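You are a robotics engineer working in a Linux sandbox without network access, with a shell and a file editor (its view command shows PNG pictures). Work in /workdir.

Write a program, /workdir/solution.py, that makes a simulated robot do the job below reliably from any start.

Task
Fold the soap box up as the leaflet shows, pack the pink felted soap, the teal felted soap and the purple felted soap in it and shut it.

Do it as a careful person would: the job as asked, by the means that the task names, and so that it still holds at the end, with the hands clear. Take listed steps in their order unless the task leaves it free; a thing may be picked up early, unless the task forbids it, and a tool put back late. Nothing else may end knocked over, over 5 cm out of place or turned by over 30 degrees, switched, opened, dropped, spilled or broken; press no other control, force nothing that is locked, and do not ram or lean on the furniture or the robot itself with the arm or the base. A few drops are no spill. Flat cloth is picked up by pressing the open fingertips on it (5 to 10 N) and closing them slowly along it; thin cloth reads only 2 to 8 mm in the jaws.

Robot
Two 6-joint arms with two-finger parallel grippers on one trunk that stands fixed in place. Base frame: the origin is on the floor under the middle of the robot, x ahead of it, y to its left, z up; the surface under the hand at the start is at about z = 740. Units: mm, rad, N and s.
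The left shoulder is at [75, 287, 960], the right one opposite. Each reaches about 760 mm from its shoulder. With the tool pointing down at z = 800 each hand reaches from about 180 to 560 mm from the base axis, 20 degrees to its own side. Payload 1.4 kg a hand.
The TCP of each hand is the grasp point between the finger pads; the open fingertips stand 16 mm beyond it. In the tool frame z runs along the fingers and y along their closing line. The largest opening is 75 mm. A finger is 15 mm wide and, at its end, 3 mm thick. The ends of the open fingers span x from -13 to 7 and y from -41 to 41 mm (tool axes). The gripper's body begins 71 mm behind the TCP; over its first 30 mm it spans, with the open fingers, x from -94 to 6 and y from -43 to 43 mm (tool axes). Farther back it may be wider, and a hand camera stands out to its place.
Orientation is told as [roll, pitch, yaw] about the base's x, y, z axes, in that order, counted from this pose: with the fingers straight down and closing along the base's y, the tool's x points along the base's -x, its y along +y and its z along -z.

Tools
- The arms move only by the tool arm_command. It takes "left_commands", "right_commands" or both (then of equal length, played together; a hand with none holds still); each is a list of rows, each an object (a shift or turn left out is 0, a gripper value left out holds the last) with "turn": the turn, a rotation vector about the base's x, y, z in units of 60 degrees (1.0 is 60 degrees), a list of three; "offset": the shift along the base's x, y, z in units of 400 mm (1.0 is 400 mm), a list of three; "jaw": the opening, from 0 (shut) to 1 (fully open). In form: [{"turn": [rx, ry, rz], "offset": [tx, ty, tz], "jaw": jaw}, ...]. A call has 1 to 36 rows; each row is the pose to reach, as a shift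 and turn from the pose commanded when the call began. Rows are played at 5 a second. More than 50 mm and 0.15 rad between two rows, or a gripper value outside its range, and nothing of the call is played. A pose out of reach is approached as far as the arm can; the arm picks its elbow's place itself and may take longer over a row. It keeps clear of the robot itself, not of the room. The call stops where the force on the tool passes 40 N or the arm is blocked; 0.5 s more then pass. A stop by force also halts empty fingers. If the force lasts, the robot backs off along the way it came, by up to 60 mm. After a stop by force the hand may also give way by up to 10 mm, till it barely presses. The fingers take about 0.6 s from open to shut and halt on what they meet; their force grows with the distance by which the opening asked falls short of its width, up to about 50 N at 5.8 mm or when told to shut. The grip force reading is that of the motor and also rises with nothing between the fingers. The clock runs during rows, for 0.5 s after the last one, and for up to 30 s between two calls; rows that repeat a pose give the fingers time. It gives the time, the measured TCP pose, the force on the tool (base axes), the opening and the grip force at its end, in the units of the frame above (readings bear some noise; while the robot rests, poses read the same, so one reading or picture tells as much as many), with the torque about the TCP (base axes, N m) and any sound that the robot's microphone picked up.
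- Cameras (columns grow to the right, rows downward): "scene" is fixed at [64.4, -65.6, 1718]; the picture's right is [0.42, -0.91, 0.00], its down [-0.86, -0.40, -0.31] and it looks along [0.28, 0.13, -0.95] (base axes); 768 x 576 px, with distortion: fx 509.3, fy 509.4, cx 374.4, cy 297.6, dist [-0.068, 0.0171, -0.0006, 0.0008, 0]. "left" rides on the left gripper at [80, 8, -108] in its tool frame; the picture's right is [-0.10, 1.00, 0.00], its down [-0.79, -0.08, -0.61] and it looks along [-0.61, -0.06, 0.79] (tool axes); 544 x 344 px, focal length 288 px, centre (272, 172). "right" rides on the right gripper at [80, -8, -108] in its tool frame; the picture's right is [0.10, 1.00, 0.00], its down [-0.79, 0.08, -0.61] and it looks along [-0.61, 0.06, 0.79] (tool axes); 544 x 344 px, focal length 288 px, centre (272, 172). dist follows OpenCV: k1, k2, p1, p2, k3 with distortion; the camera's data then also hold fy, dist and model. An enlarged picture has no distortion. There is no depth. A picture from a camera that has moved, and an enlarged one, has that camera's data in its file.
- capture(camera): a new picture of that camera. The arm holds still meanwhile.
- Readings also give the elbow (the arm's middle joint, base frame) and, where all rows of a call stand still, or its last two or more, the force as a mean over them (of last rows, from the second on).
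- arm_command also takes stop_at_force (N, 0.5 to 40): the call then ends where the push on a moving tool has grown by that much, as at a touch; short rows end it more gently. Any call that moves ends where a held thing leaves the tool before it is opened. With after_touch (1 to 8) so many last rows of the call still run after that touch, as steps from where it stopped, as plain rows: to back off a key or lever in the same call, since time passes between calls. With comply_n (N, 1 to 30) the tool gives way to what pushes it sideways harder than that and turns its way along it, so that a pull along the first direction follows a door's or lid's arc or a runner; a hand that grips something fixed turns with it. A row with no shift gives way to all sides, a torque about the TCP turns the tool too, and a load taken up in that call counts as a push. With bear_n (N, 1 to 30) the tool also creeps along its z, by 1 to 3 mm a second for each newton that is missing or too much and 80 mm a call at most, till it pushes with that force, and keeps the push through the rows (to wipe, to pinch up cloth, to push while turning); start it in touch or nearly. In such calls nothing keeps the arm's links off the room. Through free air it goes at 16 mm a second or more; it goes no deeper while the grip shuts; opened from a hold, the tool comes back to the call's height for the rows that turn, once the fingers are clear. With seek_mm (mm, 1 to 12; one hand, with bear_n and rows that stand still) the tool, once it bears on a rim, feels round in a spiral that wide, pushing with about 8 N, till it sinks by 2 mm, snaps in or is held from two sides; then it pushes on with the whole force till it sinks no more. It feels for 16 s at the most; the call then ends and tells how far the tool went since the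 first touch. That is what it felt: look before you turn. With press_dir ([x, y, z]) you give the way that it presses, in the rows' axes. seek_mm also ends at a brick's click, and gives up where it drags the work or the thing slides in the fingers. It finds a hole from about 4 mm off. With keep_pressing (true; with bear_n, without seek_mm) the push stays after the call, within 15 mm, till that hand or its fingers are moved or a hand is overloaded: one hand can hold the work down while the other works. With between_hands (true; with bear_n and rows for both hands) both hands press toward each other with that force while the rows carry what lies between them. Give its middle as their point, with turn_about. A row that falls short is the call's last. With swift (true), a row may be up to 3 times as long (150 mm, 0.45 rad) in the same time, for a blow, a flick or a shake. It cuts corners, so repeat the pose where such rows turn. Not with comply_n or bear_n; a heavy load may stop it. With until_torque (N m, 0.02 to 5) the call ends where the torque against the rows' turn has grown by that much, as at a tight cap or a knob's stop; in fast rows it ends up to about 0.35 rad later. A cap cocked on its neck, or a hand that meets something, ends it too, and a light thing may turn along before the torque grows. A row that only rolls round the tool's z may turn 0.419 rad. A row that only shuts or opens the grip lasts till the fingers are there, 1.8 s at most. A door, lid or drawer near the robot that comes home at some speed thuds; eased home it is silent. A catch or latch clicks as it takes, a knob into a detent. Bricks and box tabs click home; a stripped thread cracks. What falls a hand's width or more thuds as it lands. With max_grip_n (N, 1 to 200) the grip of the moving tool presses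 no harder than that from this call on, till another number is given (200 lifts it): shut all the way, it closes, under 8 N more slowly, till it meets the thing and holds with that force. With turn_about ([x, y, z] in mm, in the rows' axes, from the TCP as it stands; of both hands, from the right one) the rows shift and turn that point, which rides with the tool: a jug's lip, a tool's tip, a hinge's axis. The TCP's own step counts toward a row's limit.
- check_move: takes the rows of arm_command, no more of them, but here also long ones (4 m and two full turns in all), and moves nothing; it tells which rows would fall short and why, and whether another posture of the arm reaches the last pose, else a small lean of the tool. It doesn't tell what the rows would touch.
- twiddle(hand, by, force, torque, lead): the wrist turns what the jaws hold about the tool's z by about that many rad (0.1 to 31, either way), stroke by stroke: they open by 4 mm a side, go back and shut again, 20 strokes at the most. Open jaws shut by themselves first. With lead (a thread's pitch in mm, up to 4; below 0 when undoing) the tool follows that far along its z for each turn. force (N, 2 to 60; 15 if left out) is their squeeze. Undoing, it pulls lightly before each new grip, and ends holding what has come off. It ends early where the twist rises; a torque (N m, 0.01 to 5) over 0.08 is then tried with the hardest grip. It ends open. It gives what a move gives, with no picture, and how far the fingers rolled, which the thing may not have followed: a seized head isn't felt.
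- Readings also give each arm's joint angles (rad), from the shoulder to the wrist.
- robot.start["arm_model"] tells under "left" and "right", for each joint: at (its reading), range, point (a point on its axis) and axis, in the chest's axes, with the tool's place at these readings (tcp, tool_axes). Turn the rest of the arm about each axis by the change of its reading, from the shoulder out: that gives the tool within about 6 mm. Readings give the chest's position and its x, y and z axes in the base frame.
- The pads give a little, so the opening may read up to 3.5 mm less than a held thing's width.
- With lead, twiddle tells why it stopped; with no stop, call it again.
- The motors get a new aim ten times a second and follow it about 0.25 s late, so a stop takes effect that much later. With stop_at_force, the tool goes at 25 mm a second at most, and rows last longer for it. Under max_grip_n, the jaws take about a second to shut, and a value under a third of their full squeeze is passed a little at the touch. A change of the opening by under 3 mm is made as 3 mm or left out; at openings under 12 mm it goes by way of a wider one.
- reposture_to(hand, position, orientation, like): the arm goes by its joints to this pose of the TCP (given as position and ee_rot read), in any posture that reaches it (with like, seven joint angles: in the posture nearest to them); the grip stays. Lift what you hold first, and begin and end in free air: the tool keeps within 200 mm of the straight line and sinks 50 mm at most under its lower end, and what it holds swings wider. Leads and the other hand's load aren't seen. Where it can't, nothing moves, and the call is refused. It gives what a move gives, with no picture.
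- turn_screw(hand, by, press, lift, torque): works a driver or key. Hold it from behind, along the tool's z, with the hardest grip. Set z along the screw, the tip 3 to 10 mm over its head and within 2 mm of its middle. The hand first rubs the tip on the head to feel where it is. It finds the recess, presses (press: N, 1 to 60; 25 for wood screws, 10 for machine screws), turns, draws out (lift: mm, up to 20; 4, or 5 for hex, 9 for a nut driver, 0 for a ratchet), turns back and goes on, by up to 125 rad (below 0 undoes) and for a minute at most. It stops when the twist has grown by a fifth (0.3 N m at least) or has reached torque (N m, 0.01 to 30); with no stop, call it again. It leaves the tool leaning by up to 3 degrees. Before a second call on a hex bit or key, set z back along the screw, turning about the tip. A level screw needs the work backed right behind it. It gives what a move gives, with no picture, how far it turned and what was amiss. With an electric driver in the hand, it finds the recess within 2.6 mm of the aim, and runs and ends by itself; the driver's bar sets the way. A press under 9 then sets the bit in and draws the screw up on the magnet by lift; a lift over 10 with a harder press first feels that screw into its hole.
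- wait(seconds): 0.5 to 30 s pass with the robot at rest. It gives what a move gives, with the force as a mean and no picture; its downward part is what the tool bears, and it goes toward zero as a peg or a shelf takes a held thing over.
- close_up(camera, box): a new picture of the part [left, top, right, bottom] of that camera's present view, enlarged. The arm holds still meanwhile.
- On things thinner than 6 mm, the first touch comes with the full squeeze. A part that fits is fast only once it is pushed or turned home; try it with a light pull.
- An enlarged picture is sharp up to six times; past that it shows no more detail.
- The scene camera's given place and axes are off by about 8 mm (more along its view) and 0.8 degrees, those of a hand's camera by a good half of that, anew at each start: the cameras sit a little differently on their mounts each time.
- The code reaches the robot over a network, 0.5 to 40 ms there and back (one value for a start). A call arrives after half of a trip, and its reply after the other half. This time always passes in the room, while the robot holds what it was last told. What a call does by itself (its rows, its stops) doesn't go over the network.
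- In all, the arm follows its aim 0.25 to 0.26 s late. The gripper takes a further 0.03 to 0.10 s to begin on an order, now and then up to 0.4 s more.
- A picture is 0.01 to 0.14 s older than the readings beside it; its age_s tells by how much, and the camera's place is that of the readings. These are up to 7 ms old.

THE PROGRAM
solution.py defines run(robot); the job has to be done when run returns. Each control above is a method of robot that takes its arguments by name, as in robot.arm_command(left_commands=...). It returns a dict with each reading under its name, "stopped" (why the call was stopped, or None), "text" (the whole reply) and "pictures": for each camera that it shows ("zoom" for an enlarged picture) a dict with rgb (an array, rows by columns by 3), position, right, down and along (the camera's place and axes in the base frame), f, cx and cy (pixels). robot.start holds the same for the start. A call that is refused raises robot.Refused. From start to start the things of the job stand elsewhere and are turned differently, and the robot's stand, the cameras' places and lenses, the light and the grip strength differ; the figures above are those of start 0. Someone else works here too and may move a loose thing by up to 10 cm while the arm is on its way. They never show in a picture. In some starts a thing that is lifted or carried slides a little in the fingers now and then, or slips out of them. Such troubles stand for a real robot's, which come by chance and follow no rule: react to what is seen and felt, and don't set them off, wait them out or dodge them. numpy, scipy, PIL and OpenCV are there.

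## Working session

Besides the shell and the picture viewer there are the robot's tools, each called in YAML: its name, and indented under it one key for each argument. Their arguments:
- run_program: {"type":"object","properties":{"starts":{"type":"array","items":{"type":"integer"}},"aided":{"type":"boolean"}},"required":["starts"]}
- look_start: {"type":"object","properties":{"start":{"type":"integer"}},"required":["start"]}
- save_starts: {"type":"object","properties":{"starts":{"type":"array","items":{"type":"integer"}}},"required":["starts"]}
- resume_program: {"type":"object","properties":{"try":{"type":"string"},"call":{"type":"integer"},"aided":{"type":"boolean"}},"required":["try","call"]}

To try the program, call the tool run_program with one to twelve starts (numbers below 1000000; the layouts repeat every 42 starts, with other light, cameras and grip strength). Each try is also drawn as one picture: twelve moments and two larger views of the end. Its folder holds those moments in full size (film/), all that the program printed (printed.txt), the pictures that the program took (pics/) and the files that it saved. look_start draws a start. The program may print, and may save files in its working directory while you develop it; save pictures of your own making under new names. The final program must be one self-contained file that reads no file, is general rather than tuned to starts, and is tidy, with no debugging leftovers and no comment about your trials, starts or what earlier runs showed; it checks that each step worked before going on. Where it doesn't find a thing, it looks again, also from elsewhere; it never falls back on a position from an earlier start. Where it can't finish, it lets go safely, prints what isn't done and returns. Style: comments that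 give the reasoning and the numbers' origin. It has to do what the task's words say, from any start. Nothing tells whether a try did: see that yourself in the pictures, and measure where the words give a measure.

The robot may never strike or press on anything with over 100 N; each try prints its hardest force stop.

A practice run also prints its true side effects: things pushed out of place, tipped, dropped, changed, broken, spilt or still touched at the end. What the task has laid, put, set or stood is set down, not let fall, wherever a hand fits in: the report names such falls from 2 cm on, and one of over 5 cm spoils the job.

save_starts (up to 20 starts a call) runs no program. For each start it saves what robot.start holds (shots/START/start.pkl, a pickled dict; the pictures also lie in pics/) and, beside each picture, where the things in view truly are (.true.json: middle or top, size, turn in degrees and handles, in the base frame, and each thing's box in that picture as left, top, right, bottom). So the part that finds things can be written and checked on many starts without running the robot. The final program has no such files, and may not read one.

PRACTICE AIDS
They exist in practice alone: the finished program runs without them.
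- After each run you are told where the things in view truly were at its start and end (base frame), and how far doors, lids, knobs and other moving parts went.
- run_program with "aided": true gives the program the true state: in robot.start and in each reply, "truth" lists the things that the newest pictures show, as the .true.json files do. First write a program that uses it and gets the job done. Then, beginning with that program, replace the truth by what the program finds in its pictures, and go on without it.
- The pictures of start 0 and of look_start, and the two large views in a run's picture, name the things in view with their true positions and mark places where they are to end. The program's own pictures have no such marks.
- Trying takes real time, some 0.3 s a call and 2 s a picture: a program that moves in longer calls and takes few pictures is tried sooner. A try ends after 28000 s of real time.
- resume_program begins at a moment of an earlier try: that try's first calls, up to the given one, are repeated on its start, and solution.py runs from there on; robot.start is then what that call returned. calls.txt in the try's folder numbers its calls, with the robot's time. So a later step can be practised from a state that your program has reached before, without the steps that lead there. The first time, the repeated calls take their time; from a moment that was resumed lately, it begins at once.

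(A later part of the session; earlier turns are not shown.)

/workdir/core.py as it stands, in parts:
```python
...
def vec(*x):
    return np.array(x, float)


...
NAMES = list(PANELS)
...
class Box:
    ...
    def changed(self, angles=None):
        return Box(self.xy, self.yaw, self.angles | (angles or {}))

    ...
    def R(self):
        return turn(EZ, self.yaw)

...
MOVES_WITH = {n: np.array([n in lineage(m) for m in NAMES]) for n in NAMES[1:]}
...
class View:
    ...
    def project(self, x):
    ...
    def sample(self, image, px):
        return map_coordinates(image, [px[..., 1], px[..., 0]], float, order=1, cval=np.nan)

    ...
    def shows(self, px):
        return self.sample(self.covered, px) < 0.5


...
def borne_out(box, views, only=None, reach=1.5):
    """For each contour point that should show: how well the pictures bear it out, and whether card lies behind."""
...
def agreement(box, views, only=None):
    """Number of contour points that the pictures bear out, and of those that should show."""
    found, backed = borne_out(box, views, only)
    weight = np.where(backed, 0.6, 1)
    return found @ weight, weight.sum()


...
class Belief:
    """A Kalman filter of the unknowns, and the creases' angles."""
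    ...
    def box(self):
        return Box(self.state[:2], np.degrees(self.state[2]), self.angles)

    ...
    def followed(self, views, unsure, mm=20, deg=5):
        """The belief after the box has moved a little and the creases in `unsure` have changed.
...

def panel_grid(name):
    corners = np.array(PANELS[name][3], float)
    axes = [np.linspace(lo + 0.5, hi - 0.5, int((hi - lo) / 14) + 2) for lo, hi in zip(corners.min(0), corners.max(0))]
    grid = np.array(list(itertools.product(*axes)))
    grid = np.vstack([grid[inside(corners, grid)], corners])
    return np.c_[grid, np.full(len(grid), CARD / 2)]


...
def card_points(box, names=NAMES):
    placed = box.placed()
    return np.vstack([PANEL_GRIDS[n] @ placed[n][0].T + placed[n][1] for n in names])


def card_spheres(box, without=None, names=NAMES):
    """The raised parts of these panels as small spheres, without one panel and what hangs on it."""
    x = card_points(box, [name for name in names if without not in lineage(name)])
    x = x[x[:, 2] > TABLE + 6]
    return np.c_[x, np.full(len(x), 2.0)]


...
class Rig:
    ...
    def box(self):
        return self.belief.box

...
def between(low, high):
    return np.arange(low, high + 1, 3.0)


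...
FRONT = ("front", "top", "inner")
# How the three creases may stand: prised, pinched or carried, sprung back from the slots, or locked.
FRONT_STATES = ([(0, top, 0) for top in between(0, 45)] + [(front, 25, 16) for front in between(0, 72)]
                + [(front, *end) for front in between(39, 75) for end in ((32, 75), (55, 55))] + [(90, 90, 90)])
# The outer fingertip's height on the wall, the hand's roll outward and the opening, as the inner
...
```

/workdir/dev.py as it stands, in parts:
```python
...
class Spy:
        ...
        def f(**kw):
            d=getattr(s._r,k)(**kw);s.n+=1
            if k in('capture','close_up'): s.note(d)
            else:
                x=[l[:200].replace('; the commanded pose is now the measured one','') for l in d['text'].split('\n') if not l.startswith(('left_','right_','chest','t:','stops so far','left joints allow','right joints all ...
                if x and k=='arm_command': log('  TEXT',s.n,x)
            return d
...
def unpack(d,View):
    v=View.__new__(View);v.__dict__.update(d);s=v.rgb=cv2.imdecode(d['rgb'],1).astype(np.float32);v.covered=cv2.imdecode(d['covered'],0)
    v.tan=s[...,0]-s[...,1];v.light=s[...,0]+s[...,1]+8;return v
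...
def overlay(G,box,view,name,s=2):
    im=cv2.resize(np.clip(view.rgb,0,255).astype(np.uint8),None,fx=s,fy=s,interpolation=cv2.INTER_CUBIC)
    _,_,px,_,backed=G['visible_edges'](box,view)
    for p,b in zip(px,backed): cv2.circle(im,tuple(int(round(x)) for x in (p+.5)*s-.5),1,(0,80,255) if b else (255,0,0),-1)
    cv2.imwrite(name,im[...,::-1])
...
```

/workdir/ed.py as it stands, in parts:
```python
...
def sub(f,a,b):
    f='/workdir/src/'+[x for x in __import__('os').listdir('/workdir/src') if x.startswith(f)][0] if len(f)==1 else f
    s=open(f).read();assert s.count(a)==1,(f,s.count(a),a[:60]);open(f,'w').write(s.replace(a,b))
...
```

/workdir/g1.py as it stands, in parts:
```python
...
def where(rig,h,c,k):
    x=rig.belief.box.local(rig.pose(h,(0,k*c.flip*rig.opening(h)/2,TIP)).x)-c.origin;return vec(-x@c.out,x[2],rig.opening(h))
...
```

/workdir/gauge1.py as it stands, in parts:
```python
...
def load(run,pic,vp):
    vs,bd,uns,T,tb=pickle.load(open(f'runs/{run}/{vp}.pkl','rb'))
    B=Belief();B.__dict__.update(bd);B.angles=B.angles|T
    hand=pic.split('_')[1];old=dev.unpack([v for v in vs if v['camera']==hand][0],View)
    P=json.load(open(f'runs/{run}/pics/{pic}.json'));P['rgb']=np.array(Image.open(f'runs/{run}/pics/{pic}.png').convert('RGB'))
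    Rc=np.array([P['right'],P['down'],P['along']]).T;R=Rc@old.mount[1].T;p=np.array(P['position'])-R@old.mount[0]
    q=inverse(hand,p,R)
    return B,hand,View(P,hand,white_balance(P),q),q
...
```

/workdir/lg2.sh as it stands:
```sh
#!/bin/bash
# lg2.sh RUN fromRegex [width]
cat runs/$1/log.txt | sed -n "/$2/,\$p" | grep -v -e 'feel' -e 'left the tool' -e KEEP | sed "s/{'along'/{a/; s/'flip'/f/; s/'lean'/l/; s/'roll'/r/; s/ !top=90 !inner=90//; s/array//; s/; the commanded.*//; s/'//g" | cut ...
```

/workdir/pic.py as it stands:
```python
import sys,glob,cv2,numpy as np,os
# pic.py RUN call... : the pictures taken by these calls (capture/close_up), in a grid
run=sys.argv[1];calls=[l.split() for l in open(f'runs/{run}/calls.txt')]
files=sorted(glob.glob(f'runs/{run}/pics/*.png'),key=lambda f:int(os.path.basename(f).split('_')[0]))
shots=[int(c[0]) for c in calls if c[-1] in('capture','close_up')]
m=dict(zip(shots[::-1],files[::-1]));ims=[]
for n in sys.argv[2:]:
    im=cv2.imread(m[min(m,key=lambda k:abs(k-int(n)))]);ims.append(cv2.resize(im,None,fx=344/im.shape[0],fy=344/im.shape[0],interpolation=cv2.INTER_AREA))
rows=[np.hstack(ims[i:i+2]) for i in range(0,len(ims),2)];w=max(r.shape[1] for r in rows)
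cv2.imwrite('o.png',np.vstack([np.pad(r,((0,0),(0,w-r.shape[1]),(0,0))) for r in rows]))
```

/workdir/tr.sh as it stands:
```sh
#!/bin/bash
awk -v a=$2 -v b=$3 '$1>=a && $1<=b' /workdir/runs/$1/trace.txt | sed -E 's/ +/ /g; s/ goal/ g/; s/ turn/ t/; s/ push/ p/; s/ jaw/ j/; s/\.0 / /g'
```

```bash
cd /workdir; ./lg2.sh 098_start10 'STEP 6' 170 | head -24; ./tr.sh 098_start10 534 546; python3 pic.py 098_start10 533 549 563 562
```

```text
STEP 6 the front wall
351   seen 368 250 -6  !FBE=105 0.92 | (367 247 -6) 
room 71 -0.4 20 None
plan the top -0.4 left {a: -15, f: -1, l: 0, r: 35}
355   seen 368 248 -6  !FBE=105 0.92 | (367 247 -6) 
R top l -1 0 6 8N,5,6 9N,5,5 9N,5,5 9N,4,3 7N,-2,-4
384   seen 371 249 -6 top=9 !FBE=105 0.96 | (371 247 -6) top=9
386   seen 372 250 -6  !FBE=105 0.97 | (371 247 -6) 
room 71 -0.4 20 None
plan the top -0.4 left {a: -15, f: -1, l: 0, r: 35}
390   seen 372 250 -6  !FBE=105 0.96 | (371 247 -6) 
R top l -1 0 9 6N,7,8 8N,8,8 9N,7,7 8N,1,-1 7N,4,-5
416   seen 384 255 -9 top=13 !FBE=105 0.96 | (383 253 -8) top=13 FFE=88
418   seen 384 256 -9  !FBE=105 0.97 | (383 253 -8) 
room 71 -0.4 20 None
plan the top -0.4 left {a: -15, f: -1, l: 0, r: 35}
422   seen 384 255 -9  !FBE=105 0.96 | (383 253 -8) 
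R top l -1 0 9 8N,8,8 10N,7,6 9N,6,4 8N,4,0 8N,1,-3
448   seen 386 256 -9 top=18 !FBE=105 0.96 | (385 254 -8) top=17 FFE=90
450   seen 386 257 -9  !FBE=105 0.97 | (385 254 -8) 
room 71 -0.4 20 None
plan the top -0.4 left {a: -15, f: -1, l: 0, r: 35}
454   seen 386 257 -9  !FBE=105 0.96 | (385 254 -8) 
R top l -1 0 9 12N,8,8 9N,7,7 8N,7,5 9N,4,1 10N,-1,-4
534 raise_fron r g -0 -119.6 73.7 off -0.6 4.2 1.1 t 1 -0.7 0.4 F 0 0 0 p 0.1 -0.5 -0 j 0/2 51N |5|
534 raise_fron l g 0 30 2.7 off 2.8 2.2 -0 t 0.2 -0.8 0 F 0 0 -18 p -0 -0.3 -18.1 j 0/0 38N |19|
535 draw_out r g -0 -119.6 73.7 off 1.6 -3 -1.5 t -0.2 0.1 -0.3 F 0 0 0 p -0.4 0.3 0.3 j 30/30 0N |4|
536 draw_out r g -16.4 -122.3 129.9 off -2.5 2 -3.8 t -0.2 0.1 0.3 F 0 0 0 p 0.1 -0.4 0.8 j 30/30 0N |3|
536 draw_out l g 0 30 2.7 off 3.3 1.6 0.1 t 0.2 -0.9 -0.1 F 0 0 -18 p -0.1 -0.2 -18.1 j 0/0 38N |18|
539 roll_front r g -0 -87.9 32 off -6.8 12.6 8.1 t 2.5 0.2 1.6 F -0 5 -3 p -0.3 2 -2.1 j 46/46 0N |5|
539 roll_front l g 0 30 2.7 off 3.8 -0.5 0.1 t -0 -1.1 -0.4 F -0 -3.5 -18 p -0.1 -3.3 -17.9 j 0/0 38N |20|
540 roll_front r g -0 -87.9 30 off -8.5 22.2 14.8 t 5 -0.2 2.7 F 0 6 -3 p -0.3 2 -2 j 45/46 0N |3|
540 roll_front l g 0 30 2.7 off 3.4 -0.7 0.3 t -0.1 -1 -0.3 F -0 -4.2 -18 p -0.1 -4 -18 j 0/0 39N |19|
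541 roll_front r g -0 -87.9 30 off -8.5 22.2 14.8 t 5 -0.2 2.7 F 0 6 -3 p -0.3 2 -2 j 45/46 0N |3|
541 roll_front l g 0 30 2.7 off 3.4 -0.7 0.3 t -0.1 -1 -0.3 F -0 -4.2 -18 p -0.1 -4 -18 j 0/0 39N |19|
542 roll_front r g -0 -87.9 30 off -8.3 22.9 15.6 t 5.1 -0.3 2.7 F 0 6 -3 p -0.4 1.8 -1.9 j 45/46 0N |3|
542 roll_front l g 0 30 2.7 off 3.4 -0.7 0.3 t -0.1 -1 -0.3 F -0 -4.2 -18 p -0.1 -4 -18 j 0/0 39N |19|
543 roll_front r g -0 -87.9 30 off -9.9 23.5 18.3 t 4.6 -0.2 2.3 F 0 6 -3 p 2.1 5.1 -5 j 42/43.3 1N |16|
543 roll_front l g 0 30 2.7 off 3.4 -0.7 0.3 t -0.1 -1 -0.3 F -0 -4.2 -18 p -0.1 -4 -18 j 0/0 39N |19|
544 roll_front r g -0 -87.9 30 off -9.7 23.9 18.3 t 4.9 -0.3 2.3 F 0 6 -5 p 2.1 5.1 -6.8 j 42/43.3 1N |12|
544 roll_front l g 0 30 2.7 off 3.4 -0.7 0.3 t -0.1 -1 -0.3 F -0 -4.2 -18 p -0.1 -4 -18 j 0/0 39N |19|
545 roll_front r g -0 -87.9 30 off -11.2 25.3 18.9 t 5.1 -0.2 2.5 F 0 6 -6.8 p 2.3 5.2 -8.7 j 42/43.2 1N |13|
545 roll_front l g 0 30 2.7 off 3.4 -0.7 0.3 t -0.1 -1 -0.3 F -0 -4.2 -18 p -0.1 -4 -18 j 0/0 39N |19|
546 roll_front r g -0 -87.9 30 off -11.3 23.4 22.7 t 4.4 -0.2 2.4 F 0 6 -8.7 p 3.5 6.3 -12.7 j 39/40.8 10N |17|
546 roll_front l g 0 30 2.7 off 4 -0.5 0.2 t -0.1 -1.1 -0.3 F -0 -4.2 -18 p -0.1 -4 -17.9 j 0/0 39N |20|
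```

View /workdir/o.png

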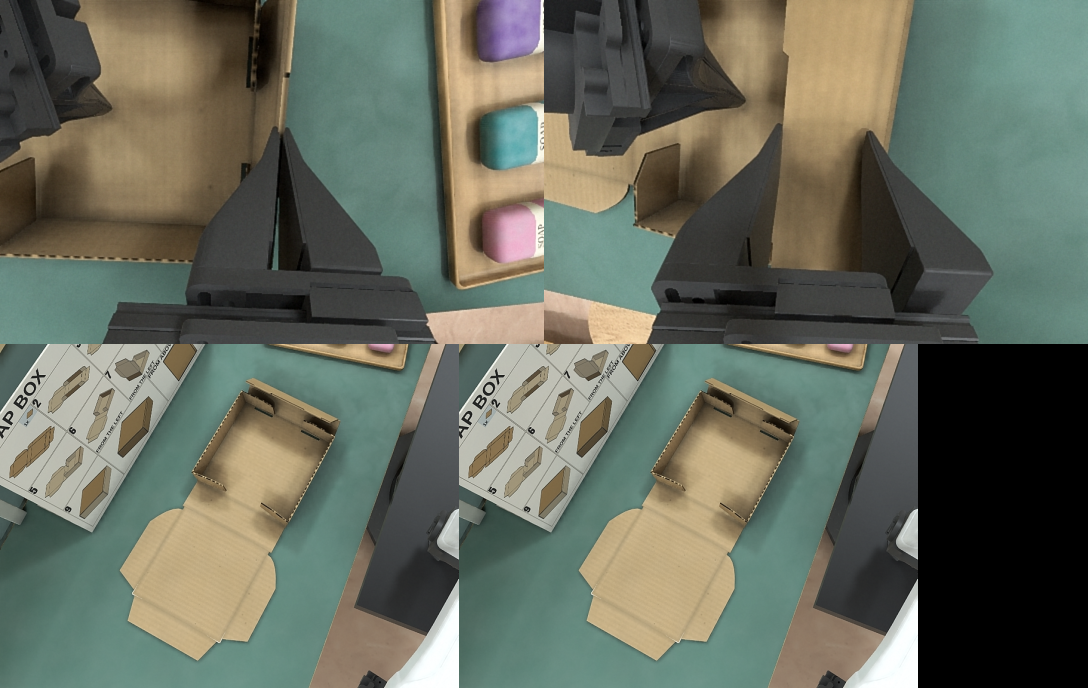

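```bash
cd /workdir; sed -n '/^def visible_edges/,$p' src/b_see.py; cat v.py; python3 v.py 098_start24 615
```

```text
def visible_edges(box, view, only=None):
    """The card's contour in a view: panel, place, pixel, outward normal and whether card lies behind."""
    placed = box.placed()
    eye = view.p
    R = np.array([placed[n][0] for n in NAMES])[EDGE_PANEL]
    t = np.array([placed[n][1] for n in NAMES])[EDGE_PANEL]
    face = R[:, :, 2]
    x = np.einsum("nij,nj->ni", R[:, :, :2], EDGE_AT) + face * CARD / 2 + t
    out = np.einsum("nij,nj->ni", R[:, :, :2], EDGE_OUT)
    # A crease only makes a contour once it is well folded.
    fold = vec(90, *(box.angles[n] for n in NAMES[1:]))[EDGE_CREASE]
    keep = (fold > 40) & (True if only is None else only[EDGE_PANEL])
    panel, x, out, face = EDGE_PANEL[keep], x[keep], out[keep], face[keep]
    # Of the two corners of a cut, the contour is the one that stands out as seen from the camera.
    facing = np.sign(((eye - x) * face).sum(1))
    open_cut = ((eye - x) * out).sum(1) > 0
    x = x + face * (facing * np.where(open_cut, -0.6, 1) * CARD / 2)[:, None]
    px = view.project(x)
    along = np.cross(face, out)
    tangent = view.project(x + along) - px
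    normal = tangent[:, ::-1] * [1, -1] / (np.linalg.norm(tangent, axis=1)[:, None] + 1e-9)
    outward = ((view.project(x + out) - px) * normal).sum(1)
    normal *= np.sign(outward)[:, None]
    # Follow a ray 3.6 mm outside the contour, across any slit: card before it hides it, card behind it backs it.
    aside = np.cross(along, x - eye)
    aside *= (np.sign((aside * out).sum(1)) / np.linalg.norm(aside, axis=1))[:, None]
    ray = x + aside * 3.6 - eye
    reach = np.linalg.norm(ray, axis=1)
    hidden, backed = np.zeros((2, len(x)), bool)
    for i, name in enumerate(NAMES):
        Rn, tn = placed[name]
        e, d = (eye - tn) @ Rn, ray @ Rn
        s = (CARD / 2 - e[2]) / (d[:, 2] + 1e-9)
        hit = e[:2] + d[:, :2] * s[:, None]
        met = inside(PANELS[name][3], hit) & (s > 0) & (panel != i)
        hidden |= met & ((s - 1) * reach < 4)
        backed |= met
    # Before the floor, the card cannot be told by its colour.
    hidden |= ~backed & (eye[0] + ray[:, 0] * (TABLE - eye[2]) / np.minimum(ray[:, 2], -1) < view.edge)
    h, w = view.tan.shape
    ok = ~hidden & (px > 3).all(1) & (px < [w - 4, h - 4]).all(1) & ((x - eye) @ view.R[:, 2] > 40) & view.shows(px)
    return panel[ok], x[ok], px[ok], normal[ok], backed[ok]


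def edge_strength(view, px, normal, backed, reach):
    """How much like the card's contour the picture is, in half pixels along each normal (0 to 1)."""
    offsets = np.arange(-reach - 2, reach + 2.01, 0.5)
    line = px[:, None] + normal[:, None] * offsets[:, None]
    tan, light = view.sample(view.tan, line), view.sample(view.light, line)
    hue = tan / light
    own, other = hue[:, :-8], hue[:, 8:]
    on_table = (tan[:, 2:-6] - tan[:, 6:-2]) / light[:, :-8] / 0.10 * (own > 0.03) * (other < -0.025)
    on_card = abs(np.log(light[:, 2:-6] / light[:, 6:-2])) / 0.25 * (own > 0.04) * (other > 0.04)
    return offsets[4:-4], np.nan_to_num(np.where(backed[:, None], on_card, on_table))


def match_edges(box, view, reach, only=None):
    """Contour points and how far outward (px) the picture has them."""
    panel, x, px, normal, backed = visible_edges(box, view, only)
    offsets, strength = edge_strength(view, px, normal, backed, reach)
    rows = np.arange(len(px))
    k = (strength * (1 - 0.4 * abs(offsets) / reach))[:, 1:-1].argmax(1) + 1
    a, b, c = strength[rows, k - 1], strength[rows, k], strength[rows, k + 1]
    shift = offsets[k] + 0.5 * np.clip((a - c) / (2 * np.minimum(a - 2 * b + c, -1e-6)), -1, 1)
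    ok = b > 0.3
    return panel[ok], x[ok], px[ok], normal[ok], shift[ok], backed[ok]


def borne_out(box, views, only=None, reach=1.5):
    """For each contour point that should show: how well the pictures bear it out, and whether card lies behind."""
    found, behind = [np.zeros(0)], [np.zeros(0, bool)]
    for view in views:
        _, _, px, normal, backed = visible_edges(box, view, only)
        if len(px):
            found.append(np.minimum(edge_strength(view, px, normal, backed, reach)[1].max(1) / 0.6, 1))
            behind.append(backed)
    return np.concatenate(found), np.concatenate(behind)


def agreement(box, views, only=None):
    """Number of contour points that the pictures bear out, and of those that should show."""
    found, backed = borne_out(box, views, only)
    weight = np.where(backed, 0.6, 1)
    return found @ weight, weight.sum()


def finger_tips(views):
    """Pixels of the two open fingertips: the tops of the shapes that rise into the picture and are dark in all views."""
    light = np.max([view.rgb[..., 1] / np.percentile(view.rgb[100:200, 220:330, 1], 70) for view in views], 0)
    tips = []
    for left, right in ((150, 255), (290, 395)):
        dark = cv2.morphologyEx((light[95:215, left:right] < 0.62).astype(np.uint8), cv2.MORPH_OPEN, np.ones((3, 3)))
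        count, labels = cv2.connectedComponents(dark)
        if not dark[-1].any():
            return None
        rows, columns = np.nonzero(labels == np.bincount(labels[-1], dark[-1], count).argmax())
        column = columns[rows <= rows.min() + 2].mean() + left
        # The end is where the brightness is half way from the finger's to the background's.
        down = np.arange(rows.min() - 4, rows.min() + 4.01, 0.1) + 95
        profile = map_coordinates(light, [down, down * 0 + column], order=1)
        tips.append([column, down[np.argmax(profile < (profile[0] + profile[-1]) / 2)]])
    return np.array(tips) if 140 < np.linalg.norm(np.subtract(*tips)) < 178 else None


class Belief:
    """A Kalman filter of the unknowns, and the creases' angles."""

    def __init__(self):
        arm = np.r_[np.radians([0.8, 1.4, 2, 3.5, 2, 2.5]), 4, 4, 4, np.radians([0.5, 0.8, 0.1]),
                    4.5, 3.5, 4.5, np.radians([0.5] * 3)]
        spread = np.diag(np.r_[10, 10, 0.05, arm, arm, [9] * 3, np.radians([0.9] * 3)])
        # Ahead of its shoulder a hand reads nearly right: the shoulder's shift makes up for the other errors.
        for hand in HANDS:
            q, part = np.radians([0, 30, 90, 60, 90, 0]), spread[ERRORS[hand]]
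            part[6:9] = 2 * part[6:9] - error_effects(hand, q, forward(hand, q, NO_ERRORS)[0], NO_ERRORS)[:3] @ part[:12]
        self.state, self.cov = np.zeros(UNKNOWNS), spread @ spread.T
        self.angles = dict.fromkeys(NAMES[1:], 0.0)

    @property
    def box(self):
        return Box(self.state[:2], np.degrees(self.state[2]), self.angles)

    def put(self, box):
        self.state[:3], self.angles = [*box.xy, np.radians(box.yaw)], dict(box.angles)

    def copy(self):
        other = Belief()
        other.state, other.cov, other.angles = self.state.copy(), self.cov.copy(), dict(self.angles)
        return other

    def loosen(self, mm, deg):
        """The box may have moved by about this much."""
        self.cov[:3, :3] += np.diag(vec(mm, mm, np.radians(deg)) ** 2)

    def arm_errors(self, hand):
        return self.state[ERRORS[hand]][:12]

    def learn_mount(self, view, tips):
        """The fingertips' pixels tell how the camera really sits on the hand."""
        part = np.arange(UNKNOWNS)[ERRORS[view.camera]][12:]

        def pixels(state):
            view.correct(state)
            p, R = forward(view.camera, view.q, state[ERRORS[view.camera]])
            return view.project(vec([6, -39, 15.3], [6, 39, 15.3]) @ R.T + p).ravel()

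        J = np.zeros((4, UNKNOWNS))
        start = self.state.copy()
        for _ in range(3):
            now = pixels(self.state)
            for i in part:
                J[:, i] = (pixels(self.state + np.eye(UNKNOWNS)[i] * 1e-3) - now) / 1e-3
            gain = self.cov @ J.T @ np.linalg.inv(J @ self.cov @ J.T + np.eye(4) * 0.5 ** 2)
            self.state = start + gain @ (tips.ravel() - now + J @ (self.state - start))
        self.cov -= gain @ J @ self.cov

    def learn_height(self, hand, effects, error):
        """A fingertip is higher by `error` than the arm's model has it; a touch tells that to a millimetre."""
        first = ERRORS[hand].start
        H = np.zeros(UNKNOWNS)
        H[first:first + 12] = effects
        # What the model leaves out is put down to the shoulder's height.
        self.cov[first + 8, first + 8] += 2.0 ** 2
        gain = self.cov @ H / (H @ self.cov @ H + 1)
        self.state = self.state + gain * error
        self.cov -= np.outer(gain, H @ self.cov)

    def fitted(self, views, folds=None, reaches=(10, 6, 4, 3, 3), jitter=1.0, only=None, guess=0):
        """The belief after fitting the card's contour in the views.

        `folds` tells for some creases by how many degrees they may be off. Each view may be off by
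        a further `jitter` mm and 0.15 degrees as many times: the play that joint offsets leave.
        """
        folds = folds or {}
        first = UNKNOWNS + len(folds)
        size = first + 6 * len(views)
        prior = np.zeros((size, size))
        prior[:UNKNOWNS, :UNKNOWNS] = np.linalg.inv(self.cov)
        play = np.tile(np.repeat([jitter, np.radians(0.15) * jitter], 3), len(views))
        prior[UNKNOWNS:, UNKNOWNS:] = np.diag(np.r_[np.radians(list(folds.values())), play] ** -2)
        change, new = np.zeros(size), self.copy()
        change[:UNKNOWNS] = guess
        new.state += guess
        for reach in reaches:
            box = new.box
            placed = box.placed()
            J, shifts, trust = [], [], []
            for i, view in enumerate(views):
                own = slice(first + 6 * i, first + 6 * i + 6)
                moves = view.correct(new.state, change[own])
                panel, x, px, normal, shift, backed = match_edges(box, view, reach, only)
                g = np.stack([((view.project(x + e) - px) * normal).sum(1) for e in (EX, EY, EZ)], 1)
                rows = np.zeros((len(x), size))
                rows[:, :2], rows[:, 2] = g[:, :2], np.cross(x - placed["base"][1], g)[:, 2]
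                for j, name in enumerate(folds):
                    R, t = placed[name]
                    pivot, axis = R @ [*PANELS[name][1], CARD / 2] + t, R @ [*PANELS[name][2], 0]
                    rows[:, UNKNOWNS + j] = np.cross(x - pivot, g) @ axis * MOVES_WITH[name][panel]
                rows[:, own] = -np.c_[g, np.cross(x - view.p, g)]
                rows[:, ERRORS[view.camera]] = rows[:, own] @ moves
                J.append(rows)
                shifts.append(shift)
                # Neighbouring points err together: each counts as good to 1.5 px, card on card to 3 px.
                trust.append(np.where(backed, 3.0, 1.5) ** -2)
            J, shifts, trust = np.vstack(J), np.concatenate(shifts), np.concatenate(trust)
            step = np.zeros(size)
            for scale in np.geomspace(reach, max(reach / 6, 1), 8):
                weight = trust / (1 + ((shifts - J @ step) / scale) ** 2) ** 2
                information = J.T @ (J * weight[:, None]) + prior
                step = np.linalg.solve(information, J.T @ (weight * shifts) - prior @ change)
            change += step
            new.state = self.state + change[:UNKNOWNS]
            for name, angle in zip(folds, change[UNKNOWNS:first]):
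                new.angles[name] = self.angles[name] + np.degrees(angle)
        for i, view in enumerate(views):
            view.correct(new.state, change[first + 6 * i:first + 6 * i + 6])
        new.cov = np.linalg.inv(information)[:UNKNOWNS, :UNKNOWNS]
        return new

    def calibrated(self, view):
        """The belief after a hand's look at the flat blank, and the share of the contour that bears it out.

        At first such a picture may be 40 px off, so the fit starts from the best of many draws of the arm's errors.
        """
        grid = vec(*itertools.product(range(-170, 171, 9), range(-225, 371, 9), [CARD]))
        card = np.any([inside(PANELS[name][3], grid) for name in NAMES], 0)
        x, part = self.box.world(grid), ERRORS[view.camera]
        cardness = np.clip(view.tan / view.light / 0.03, -1, 1)

        def overlap(guess):
            view.correct(self.state + guess)
            px = view.project(x)
            seen = view.shows(px) & (x[:, 0] > view.edge)
            return (view.sample(cardness, px[seen]) * np.where(card[seen], 1, -1)).sum() / (seen.sum() + 20)

        guesses = np.zeros((500, UNKNOWNS))
        guesses[1:, part] = np.random.default_rng(0).multivariate_normal(np.zeros(18), 2 * self.cov[part, part], 499)
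        fits = []
        for guess in sorted(guesses, key=overlap)[-4:]:
            new = self.fitted([view], reaches=(14, 10, 6, 4, 3, 3), guess=guess)
            found, total = agreement(new.box, [view])
            fits.append((found / (total + 10), new))
        return max(fits, key=lambda fit: fit[0])[::-1]

    def shifted_to_fit(self, views, only, mm, deg):
        """The belief with the box at the best of a grid of places, judged by the panels `only`."""
        steps = [np.linspace(-k, k, n) for k, n in ((mm, 25), (mm, 25), (np.radians(deg), 11))]
        grid = np.array(list(itertools.product(*steps)))
        score, box = -2 * ((grid / grid.max(0)) ** 2).sum(1), self.box
        for view in views:
            view.correct(self.state)
            _, x, px, normal, backed = visible_edges(box, view, only)
            if len(x):
                g = np.stack([((view.project(x + e) - px) * normal).sum(1) for e in (EX, EY, EZ)], 1)
                shift = grid @ np.c_[g[:, :2], np.cross(x - box.world([0, 0, 0]), g)[:, 2]].T
                reach = int(min(abs(shift).max(), 70)) + 1
                strength = maximum_filter1d(np.minimum(edge_strength(view, px, normal, backed, reach)[1], 0.6), 9)
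                k = np.clip(np.rint(2 * (shift + reach)).astype(int), 0, 4 * reach)
                score += strength[np.arange(len(x)), k] @ np.where(backed, 0.4, 1)
        new = self.copy()
        new.state[:3] += grid[score.argmax()]
        return new

    def realigned(self, scene, view, only):
        """In a new posture a hand may be 20 mm off. If its view then fits badly, the arm's errors are sought anew."""
        def share(belief):
            found, total = agreement(belief.box, [view], only)
            return (found + 5) / (total + 10)

        usual = share(self.fitted([scene, view], reaches=(6, 4, 3), only=only))
        if usual > 0.6:
            return self
        new, part = self.fitted([scene], reaches=(6, 4, 3), only=only), ERRORS[view.camera]
        new.loosen(2, 0.5)
        new.cov[part, part] += Belief().cov[part, part] / 4
        guess = np.zeros(UNKNOWNS)
        guess[part][6:8] = new.state[:2] - new.shifted_to_fit([view], only, 24, 0.1).state[:2]
        new = new.fitted([scene, view], reaches=(10, 6, 4, 3), only=only, guess=guess)
        return new if share(new) > max(usual + 0.2, 0.6) else self

    def best_angles(self, views, names, candidates):
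        """Of the candidates for a crease and those that hang on it, the angles that the views bear out best."""
        def merit(angles):
            # A contour against other card is weaker proof: creases and shadows look the same.
            found, backed = borne_out(self.box.changed(angles), views, MOVES_WITH[names[0]], 2.0)
            return np.where(backed, 0.4 * (found - 0.3), found - 0.45).sum()

        for view in views:
            view.correct(self.state)
        return max((dict(zip(names, np.atleast_1d(row))) for row in candidates), key=merit)

    def followed(self, views, unsure, mm=20, deg=5):
        """The belief after the box has moved a little and the creases in `unsure` have changed.

        Its keys are tuples of creases, its values the angles that they may have now.
        """
        changed = [name for names in unsure for name in names]
        still = ~np.any([MOVES_WITH[name] for name in changed] + [np.zeros(len(NAMES), bool)], 0)
        new = self.shifted_to_fit(views, still, mm, deg)
        new.loosen(mm / 3, deg / 3)
        for view in views[1:]:
            # What the arm's model leaves out changes with its posture, by about a millimetre.
            new.cov[ERRORS[view.camera], ERRORS[view.camera]][6:9, 6:9] += np.eye(3)
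            new = new.realigned(views[0], view, still)
        if unsure:
            rough = new.fitted(views, reaches=(6, 4, 3), only=still)
            for names, candidates in list(unsure.items()) * min(len(unsure), 2):
                rough.angles |= rough.best_angles(views, names, candidates)
            new.state[:3], new.angles = rough.state[:3], rough.angles
        return new.fitted(views, dict.fromkeys(changed, 4), reaches=(6, 4, 3, 3))
import sys,pickle,core,dev,cv2,numpy as np
G=vars(core);ims=[]
run=sys.argv[1]
for n in sys.argv[2:]:
    views,bd,unsure,T,tb=pickle.load(open(f'runs/{run}/v{int(n):04d}.pkl','rb'))
    views=[dev.unpack(v,core.View) for v in views]
    b=core.Belief();b.__dict__.update(bd)
    new=b.followed(views,unsure,20,5)
    print({k:(round(new.angles[k]),round(T.get(k,-99))) for k in core.NAMES[1:] if abs(new.angles[k]-T.get(k,-99))>3 or any(k in u for u in unsure)})
    for v in views:
        v.correct(new.state);print(np.round(core.agreement(new.box,[v])),v.rgb.shape)
        dev.overlay(G,new.box,v,'o.png',1.5 if v.q is not None else 1);im=cv2.imread('o.png');ims.append(cv2.resize(im,None,fx=516/im.shape[0],fy=516/im.shape[0]))
rows=[np.hstack(ims[i:i+2]) for i in range(0,len(ims),2)];w=max(r.shape[1] for r in rows)
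cv2.imwrite('o.png',np.vstack([np.pad(r,((0,0),(0,w-r.shape[1]),(0,0))) for r in rows]))
{'front': (67, 90), 'top': (24, 79), 'inner': (15, 100), 'far back ear': (100, 97)}
[462. 573.] (576, 768, 3)
[ 75. 187.] (344, 544, 3)
```

View /workdir/o.png

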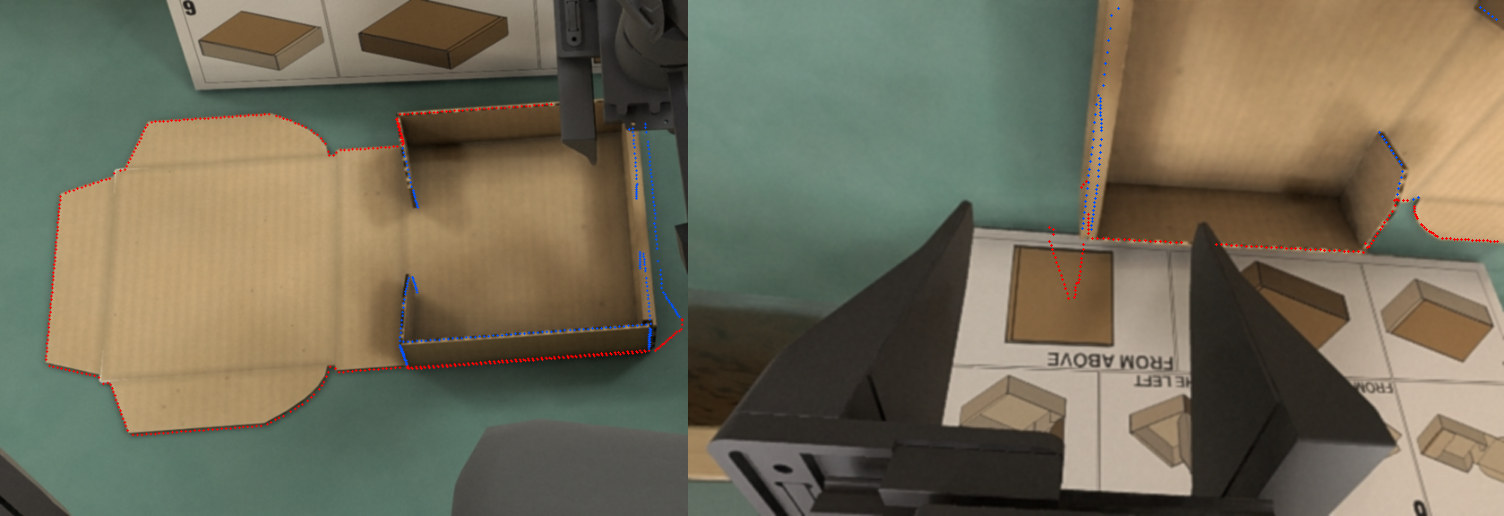

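```bash
cd /workdir; cat ev.py; cat ed.py; sed -n 1,135p src/b_see.py
```

```text
import sys,pickle,glob,core,dev,numpy as np
from multiprocessing import Pool
from core import *
def conv(bd):
    B=Belief();B.__dict__.update(bd)
    if len(B.state)==33:
        i=np.r_[0:9,15:27,33:45];s=np.zeros(45);s[i]=B.state;c=np.diag(np.r_[[1]*3,np.tile([1]*6+[9]*3+[1e-5]*3+[1]*6,2),[1]*6]*1.);c[np.ix_(i,i)]=B.cov;B.state,B.cov=s,c
    return B
def one(f):
    views,bd,unsure,T,tb=pickle.load(open(f,'rb'))
    if not unsure: return
    U=[n for c in unsure for n in c]
    if U==['top']: return
    B=conv(bd);B.angles|={k:v for k,v in T.items() if k not in U and k not in('top','inner')}
    for k in unsure:
        if len(k)==1 and k[0] in T and T[k[0]]<min(unsure[k]): unsure[k]=between(T[k[0]]-12,max(unsure[k]))
    new=B.followed([dev.unpack(v,View) for v in views],unsure,20,5)
    return f[5:].replace('_start','s').replace('.pkl',''),[(dev.short(k),round(new.angles[k]),round(T[k])) for k in U if k in T]
fs=sorted(f for r in sys.argv[1:] for f in glob.glob(f'runs/{r}*/v*.pkl'))
R=[r for r in Pool(2).map(one,fs) if r];E=np.array([a-b for _,l in R for _,a,b in l])
print(len(E),'median',np.median(abs(E)),'>4:',(abs(E)>4).sum(),'>8:',(abs(E)>8).sum())
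print(*[f"{f}:{k}={a}({b})" for f,l in R for k,a,b in l if abs(a-b)>4])
import re
def sub(f,a,b):
    f='/workdir/src/'+[x for x in __import__('os').listdir('/workdir/src') if x.startswith(f)][0] if len(f)==1 else f
    s=open(f).read();assert s.count(a)==1,(f,s.count(a),a[:60]);open(f,'w').write(s.replace(a,b))
def fn(f,name,new):
    """replace a top-level def/class (or method with indent) by new text"""
    f='/workdir/src/'+[x for x in __import__('os').listdir('/workdir/src') if x.startswith(f)][0]
    s=open(f).read();m=re.search(r'^( *)(def|class) '+name+r'\b.*?\n(?=\n+(?:\1)?\S|\Z)',s,re.S|re.M);assert m,name
    ind=m.group(1);start=m.start();lines=s[start:].split('\n');k=1
    while k<len(lines) and (not lines[k].strip() or lines[k].startswith(ind+' ')): k+=1
    while not lines[k-1].strip(): k-=1
    rest='\n'.join(lines[k:])
    open(f,'w').write(s[:start]+(new.strip('\n')+'\n'+rest if new else rest.lstrip('\n')))


# ---------------------------------------------------------------- seeing the card

def edge_samples(step=3.0):
    """Points along the panels' borders: panel, place, outward normal and, on a crease, its name."""
    rows = []
    for name in NAMES:
        corners = np.array(PANELS[name][3], float)
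        for a, b in zip(corners, np.roll(corners, -1, 0)):
            length = np.linalg.norm(b - a)
            along = (b - a) / length
            normal = vec(along[1], -along[0])
            for s in np.arange(2, length - 1.9, step):
                x = a + along * s
                met = [n for n in NAMES if inside(PANELS[n][3], (x + normal * 0.4)[None])[0]]
                crease = 0 if not met else NAMES.index(name if PANELS[name][0] == met[0] else met[0])
                rows.append([NAMES.index(name), *x, *normal, crease])
    rows = np.array(rows)
    return rows[:, 0].astype(int), rows[:, 1:3], rows[:, 3:5], rows[:, 5].astype(int)


EDGE_PANEL, EDGE_AT, EDGE_OUT, EDGE_CREASE = edge_samples()
MOVES_WITH = {n: np.array([n in lineage(m) for m in NAMES]) for n in NAMES[1:]}


# The unknowns: the box's x, y and yaw; each arm's errors, and every camera's shift and turn on its mount.
ERRORS = {"left": slice(3, 21), "right": slice(21, 39), "scene": slice(39, 45)}
UNKNOWNS = 45


def white_balance(views):
    """Gains that give the bench the green that it has in neutral light: under any cast, it is the least red."""
    rgb = np.vstack([gaussian_filter(view.raw[:280] if view.q is not None else view.raw, (1.5, 1.5, 0)).reshape(-1, 3)
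                     for view in views]) + 1
    rgb = rgb[rgb[:, 1] > 0.4 * np.percentile(rgb[:, 1], 85)]
    red = np.log(rgb[:, 0] / rgb[:, 1])
    return vec(92, 113, 100) / np.median(rgb[red < np.percentile(red, 8) + 0.1], 0)


class View:
    """A picture and its camera: "scene", or a hand's with the joint readings q. The bench begins at x = `edge`."""

    def __init__(self, picture, camera, gains, edge, q=None, flex=0):
        self.camera, self.q = camera, None if q is None else q + flex
        self.raw, self.edge, self.arms = np.asarray(picture["rgb"], np.float32), edge, None
        self.covered = np.zeros(self.raw.shape[:2], np.uint8)
        self.focal = vec(picture["f"], picture.get("fy", picture["f"]))
        self.centre = vec(picture["cx"], picture["cy"])
        self.dist = picture.get("dist")
        u, _, vt = np.linalg.svd(np.array([picture["right"], picture["down"], picture["along"]], float).T)
        self.p, self.R = vec(*picture["position"]), u @ vt
        p, R = (np.zeros(3), np.eye(3)) if q is None else forward(camera, q, NO_ERRORS)
        self.mount = R.T @ (self.p - p), R.T @ self.R
        self.balance(gains)

    def balance(self, gains):
        rgb = (self.raw * gains).astype(np.float32)
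        # Where red is burnt out but blue is far from it, red is at least as strong as on card.
        burnt = (self.raw[..., 0] > 250) & (self.raw[..., 2] < 225)
        rgb[burnt, 0] = np.maximum(rgb[burnt, 0], 1.18 * rgb[burnt, 1])
        self.rgb = gaussian_filter(rgb, (0.7, 0.7, 0))
        # Red less green is above zero on card and below on the table, in light and in shade.
        self.tan = self.rgb[..., 0] - self.rgb[..., 1]
        self.light = self.rgb[..., 0] + self.rgb[..., 1] + 8

    def correct(self, state, jitter=np.zeros(6)):
        """Puts the camera where the known errors have it; returns how it moves with each of them."""
        errors = state[ERRORS[self.camera]]
        p, R = (np.zeros(3), np.eye(3)) if self.q is None else forward(self.camera, self.q, errors)
        self.p = p + R @ (self.mount[0] + errors[-6:-3]) + jitter[:3]
        self.R = rot(jitter[3:]) @ R @ rot(errors[-3:]) @ self.mount[1]
        on_mount = np.kron(np.eye(2), R)
        return on_mount if self.q is None else np.c_[error_effects(self.camera, self.q, self.p, errors), on_mount]

    def project(self, x):
        c = (x - self.p) @ self.R
        n = c[..., :2] / np.maximum(c[..., 2:], 10)
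        if self.dist is not None:
            k1, k2, p1, p2, k3 = self.dist
            a, b = n[..., 0], n[..., 1]
            r = np.minimum(a * a + b * b, 1.5)
            gain = 1 + k1 * r + k2 * r * r + k3 * r ** 3
            n = np.stack([a * gain + 2 * p1 * a * b + p2 * (r + 2 * a * a),
                          b * gain + p1 * (r + 2 * b * b) + 2 * p2 * a * b], -1)
        return self.centre + self.focal * n

    def sample(self, image, px):
        return map_coordinates(image, [px[..., 1], px[..., 0]], float, order=1, cval=np.nan)

    def cover(self, spheres):
        """Marks what the arms hide."""
        self.covered[:], self.arms = 0, spheres
        # The gripper's body fills the foot of a hand's picture.
        self.covered[280:] = self.q is not None
        depths = (spheres[:, :3] - self.p) @ self.R[:, 2]
        for px, radius, depth in zip(self.project(spheres[:, :3]), spheres[:, 3], depths):
            if depth > radius + 35 and abs(px).max() < 3000:
                cv2.circle(self.covered, (int(px[0]), int(px[1])), int(self.focal[0] * radius / depth), 1, -1)

    def shows(self, px):
        return self.sample(self.covered, px) < 0.5


def visible_edges(box, view, only=None):
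    """The card's contour in a view: panel, place, pixel, outward normal and whether card lies behind."""
    placed = box.placed()
    eye = view.p
    R = np.array([placed[n][0] for n in NAMES])[EDGE_PANEL]
    t = np.array([placed[n][1] for n in NAMES])[EDGE_PANEL]
    face = R[:, :, 2]
    x = np.einsum("nij,nj->ni", R[:, :, :2], EDGE_AT) + face * CARD / 2 + t
    out = np.einsum("nij,nj->ni", R[:, :, :2], EDGE_OUT)
    # A crease only makes a contour once it is well folded.
    fold = vec(90, *(box.angles[n] for n in NAMES[1:]))[EDGE_CREASE]
    keep = (fold > 40) & (True if only is None else only[EDGE_PANEL])
    panel, x, out, face = EDGE_PANEL[keep], x[keep], out[keep], face[keep]
    # Of the two corners of a cut, the contour is the one that stands out as seen from the camera.
    facing = np.sign(((eye - x) * face).sum(1))
    open_cut = ((eye - x) * out).sum(1) > 0
    x = x + face * (facing * np.where(open_cut, -0.6, 1) * CARD / 2)[:, None]
    px = view.project(x)
    along = np.cross(face, out)
    tangent = view.project(x + along) - px
    normal = tangent[:, ::-1] * [1, -1] / (np.linalg.norm(tangent, axis=1)[:, None] + 1e-9)
    outward = ((view.project(x + out) - px) * normal).sum(1)
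    normal *= np.sign(outward)[:, None]
    # Follow a ray 3.6 mm outside the contour, across any slit: card before it hides it, card behind it backs it.
    aside = np.cross(along, x - eye)
    aside *= (np.sign((aside * out).sum(1)) / np.linalg.norm(aside, axis=1))[:, None]
    ray = x + aside * 3.6 - eye
    reach = np.linalg.norm(ray, axis=1)
    hidden, backed = np.zeros((2, len(x)), bool)
    for i, name in enumerate(NAMES):
        Rn, tn = placed[name]
```

```bash
cd /workdir; cp -r src src_bak15; cat > ev2.py <<'E'
import sys,pickle,glob,core,dev,numpy as np
from multiprocessing import Pool
from core import *
def one(f):
    views,bd,unsure,T,tb=pickle.load(open(f,'rb'))
    if FRONT not in unsure or min(T['near'],T['far'])<70: return
    B=Belief();B.__dict__.update(bd);unsure[FRONT]=FRONT_STATES
    if '-s' in sys.argv: B.angles|={k:T[k] for k in('near','far')}
    V=[dev.unpack(v,View) for v in views]
    new=B.followed(V,unsure,25,5);a=new.angles;fo,to=agreement(new.box,V)
    return f[9:].replace('start','s').replace('.pkl',''),len(V),round(a['front']),round(T['front']),round(a['top']+a['inner']),round(T['top']+T['inner']),(new.box.xy-tb['centre'][:2]).round(),round(fo/to,2)
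fs=sorted(f for f in glob.glob('runs/09[68]*/v*.pkl'))
for r in Pool(2).map(one,fs):
    if r: print(*r,'<<<' if abs(r[2]-r[3])>8 else '')
E
python3 - <<'E'
from ed import *
sub('b','''def finger_tips(views):''','''def misplaced(box, views, only):
    """Number of points of these panels that would lie where a picture shows bare table."""
    x = card_points(box, itertools.compress(NAMES, only))
    count = 0
    for view in views:
        px = view.project(x[(x - view.p) @ view.R[:, 2] > 40])
        near = px[view.shows(px), None] + vec([0, 0], [3, 0], [-3, 0], [0, 3], [0, -3])
        count += (view.sample(view.tan, near) < -0.025 * view.sample(view.light, near)).all(1).sum()
    return count


def finger_tips(views):''')
sub('b','''            found, backed = borne_out(self.box.changed(angles), views, MOVES_WITH[names[0]], 2.0)
            return np.where(backed, 0.4 * (found - 0.3), found - 0.45).sum()
''','''            box, moving = self.box.changed(angles), MOVES_WITH[names[0]]
            found, backed = borne_out(box, views, moving, 2.0)
            return np.where(backed, 0.4 * (found - 0.3), found - 0.45).sum() - 0.5 * misplaced(box, views, moving)
''')
sub('f','''FRONT_STATES = ([(0, top, 0) for top in between(0, 45)] + [(front, 25, 16) for front in between(0, 72)]
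                + [(front, *end) for front in between(39, 75) for end in ((32, 75), (55, 55))] + [(90, 90, 90)])''',
'''FRONT_STATES = ([(0, top, 0) for top in between(0, 45)] + [(front, 12, 18) for front in between(0, 72)]
                + [(front, top, 2 * top) for front in between(39, 69) for top in range(16, 45, 5)] + [(90, 90, 90)])''')
s=open('src/d_move.py').read();a=s.index('def panel_grid');b=s.index('def card_spheres')
open('src/a_geom.py','a').write('\n\n'+s[a:b].rstrip('\n')+'\n');open('src/d_move.py','w').write(s[:a]+s[b:])
E
python3 ev.py 098_start1 098_start2 > ev_old.txt; python3 build.py dev; time python3 ev2.py; python3 ev.py 098_start1 098_start2 > ev_new.txt; head -1 ev_old.txt ev_new.txt
```

```text
s7/v0595 2 86 89 180 179 [-2. -3.] 0.87 
s9/v0656 2 91 90 179 179 [-1.  2.] 0.95 
s1/v0584 1 45 92 129 102 [ 1. -0.] 0.88 <<<
s1/v0646 2 88 89 181 179 [ 2. -0.] 0.9 
s10/v0563 1 50 92 133 66 [2. 3.] 0.96 <<<
s10/v0628 1 52 86 134 116 [1. 4.] 0.91 <<<
s10/v0694 1 52 91 133 103 [1. 5.] 0.91 <<<
s10/v0791 2 56 53 126 81 [1. 4.] 0.74 
s10/v0862 2 57 53 126 81 [0. 3.] 0.68 
s10/v0929 2 53 53 121 81 [ 3. -1.] 0.72 
s10/v0999 2 55 53 116 81 [ 3. -2.] 0.77 
s10/v1074 2 59 53 123 81 [-1.  3.] 0.7 
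s10/v1138 2 55 53 119 81 [-1. -0.] 0.76 
s10/v1208 2 55 53 117 81 [-0. -1.] 0.78 
s11/v0609 1 47 84 123 118 [-7.  2.] 0.65 <<<
s11/v0684 2 90 90 180 179 [-1. -1.] 0.85 
s14/v0546 1 64 94 50 93 [  1. -15.] 0.53 <<<
s14/v0548 1 53 94 51 93 [ 2. -2.] 0.77 <<<
s14/v0636 2 91 90 179 179 [ 2. -1.] 0.9 
s23/v0585 2 83 55 177 61 [ -1. -26.] 0.46 <<<
s23/v0590 1 54 55 64 61 [-2. -1.] 0.83 
s23/v0670 2 90 89 180 179 [ 0. -2.] 0.82 
s24/v0615 2 52 90 103 179 [-2. -0.] 0.75 <<<
s24/v0673 1 0 90 0 180 [-2. -6.] 0.61 <<<
s24/v0725 1 0 90 0 180 [-2. -6.] 0.6 <<<
s24/v0785 1 0 90 0 180 [-2. -6.] 0.61 <<<
s24/v0837 1 88 90 178 181 [-3.  2.] 0.96 
s28/v0554 1 52 92 116 96 [-8. -1.] 0.67 <<<
s28/v0633 2 41 54 53 112 [-4. 24.] 0.38 <<<
s28/v0638 1 47 54 50 112 [-6. 33.] 0.37 
s28/v0640 1 53 54 109 112 [-6. -0.] 0.69 
s28/v0696 2 91 90 180 179 [-1. -1.] 0.84 
==> ev_old.txt <==
470 median 1.0 >4: 142 >8: 108

==> ev_new.txt <==
470 median 1.0 >4: 143 >8: 118
real	0m19.185s
user	0m35.817s
sys	0m0.913s
```

```bash
cd /workdir; cat > t.py <<'E'
import sys,pickle,core,dev,cv2,numpy as np
from core import *
G=vars(core);ims=[]
for f in sys.argv[1:]:
    views,bd,unsure,T,tb=pickle.load(open(f'runs/{f}.pkl','rb'))
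    V=[dev.unpack(v,View) for v in views];B=Belief();B.__dict__.update(bd)
    B.angles|={k:v for k,v in T.items()}
    new=B.followed(V,{},25,5);mv=MOVES_WITH['front']
    for ang in [(90,90,90),(52,34,68),(0,0,0),(67,24,15)]:
        box=new.box.changed(dict(zip(FRONT,ang)));o=[]
        for v in V:
            fo,ba=borne_out(box,[v],mv,2.0);o.append((int((~ba).sum()),round(fo[~ba].sum()),int(ba.sum()),round(fo[ba].sum()),int(misplaced(box,[v],mv))))
        print(ang,o)
    for v in V:
        dev.overlay(G,new.box,v,'o.png',1.5 if v.q is not None else 1);im=cv2.imread('o.png');ims.append(cv2.resize(im,None,fx=516/im.shape[0],fy=516/im.shape[0]))
rows=[np.hstack(ims[i:i+2]) for i in range(0,len(ims),2)];w=max(r.shape[1] for r in rows)
cv2.imwrite('o.png',np.vstack([np.pad(r,((0,0),(0,w-r.shape[1]),(0,0))) for r in rows]))
E
python3 t.py 098_start24/v0615 098_start24/v0673 098_start23/v0585
```

```text
(90, 90, 90) [(115, 110, 64, 51, 2), (90, 53, 79, 78, 0)]
(52, 34, 68) [(12, 0, 53, 42, 39), (94, 0, 35, 9, 78)]
(0, 0, 0) [(11, 0, 0, 0, 16), (59, 0, 0, 0, 84)]
(67, 24, 15) [(18, 0, 46, 0, 74), (33, 0, 27, 24, 77)]
(90, 90, 90) [(131, 128, 82, 77, 2)]
(52, 34, 68) [(94, 2, 62, 50, 105)]
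(0, 0, 0) [(22, 0, 0, 0, 36)]
(67, 24, 15) [(53, 0, 53, 0, 140)]
(90, 90, 90) [(30, 5, 120, 93, 0), (75, 0, 163, 116, 0)]
(52, 34, 68) [(43, 41, 41, 18, 0), (71, 60, 49, 14, 0)]
(0, 0, 0) [(31, 2, 0, 0, 63), (60, 0, 0, 0, 102)]
(67, 24, 15) [(16, 14, 40, 33, 0), (24, 4, 41, 14, 3)]
```

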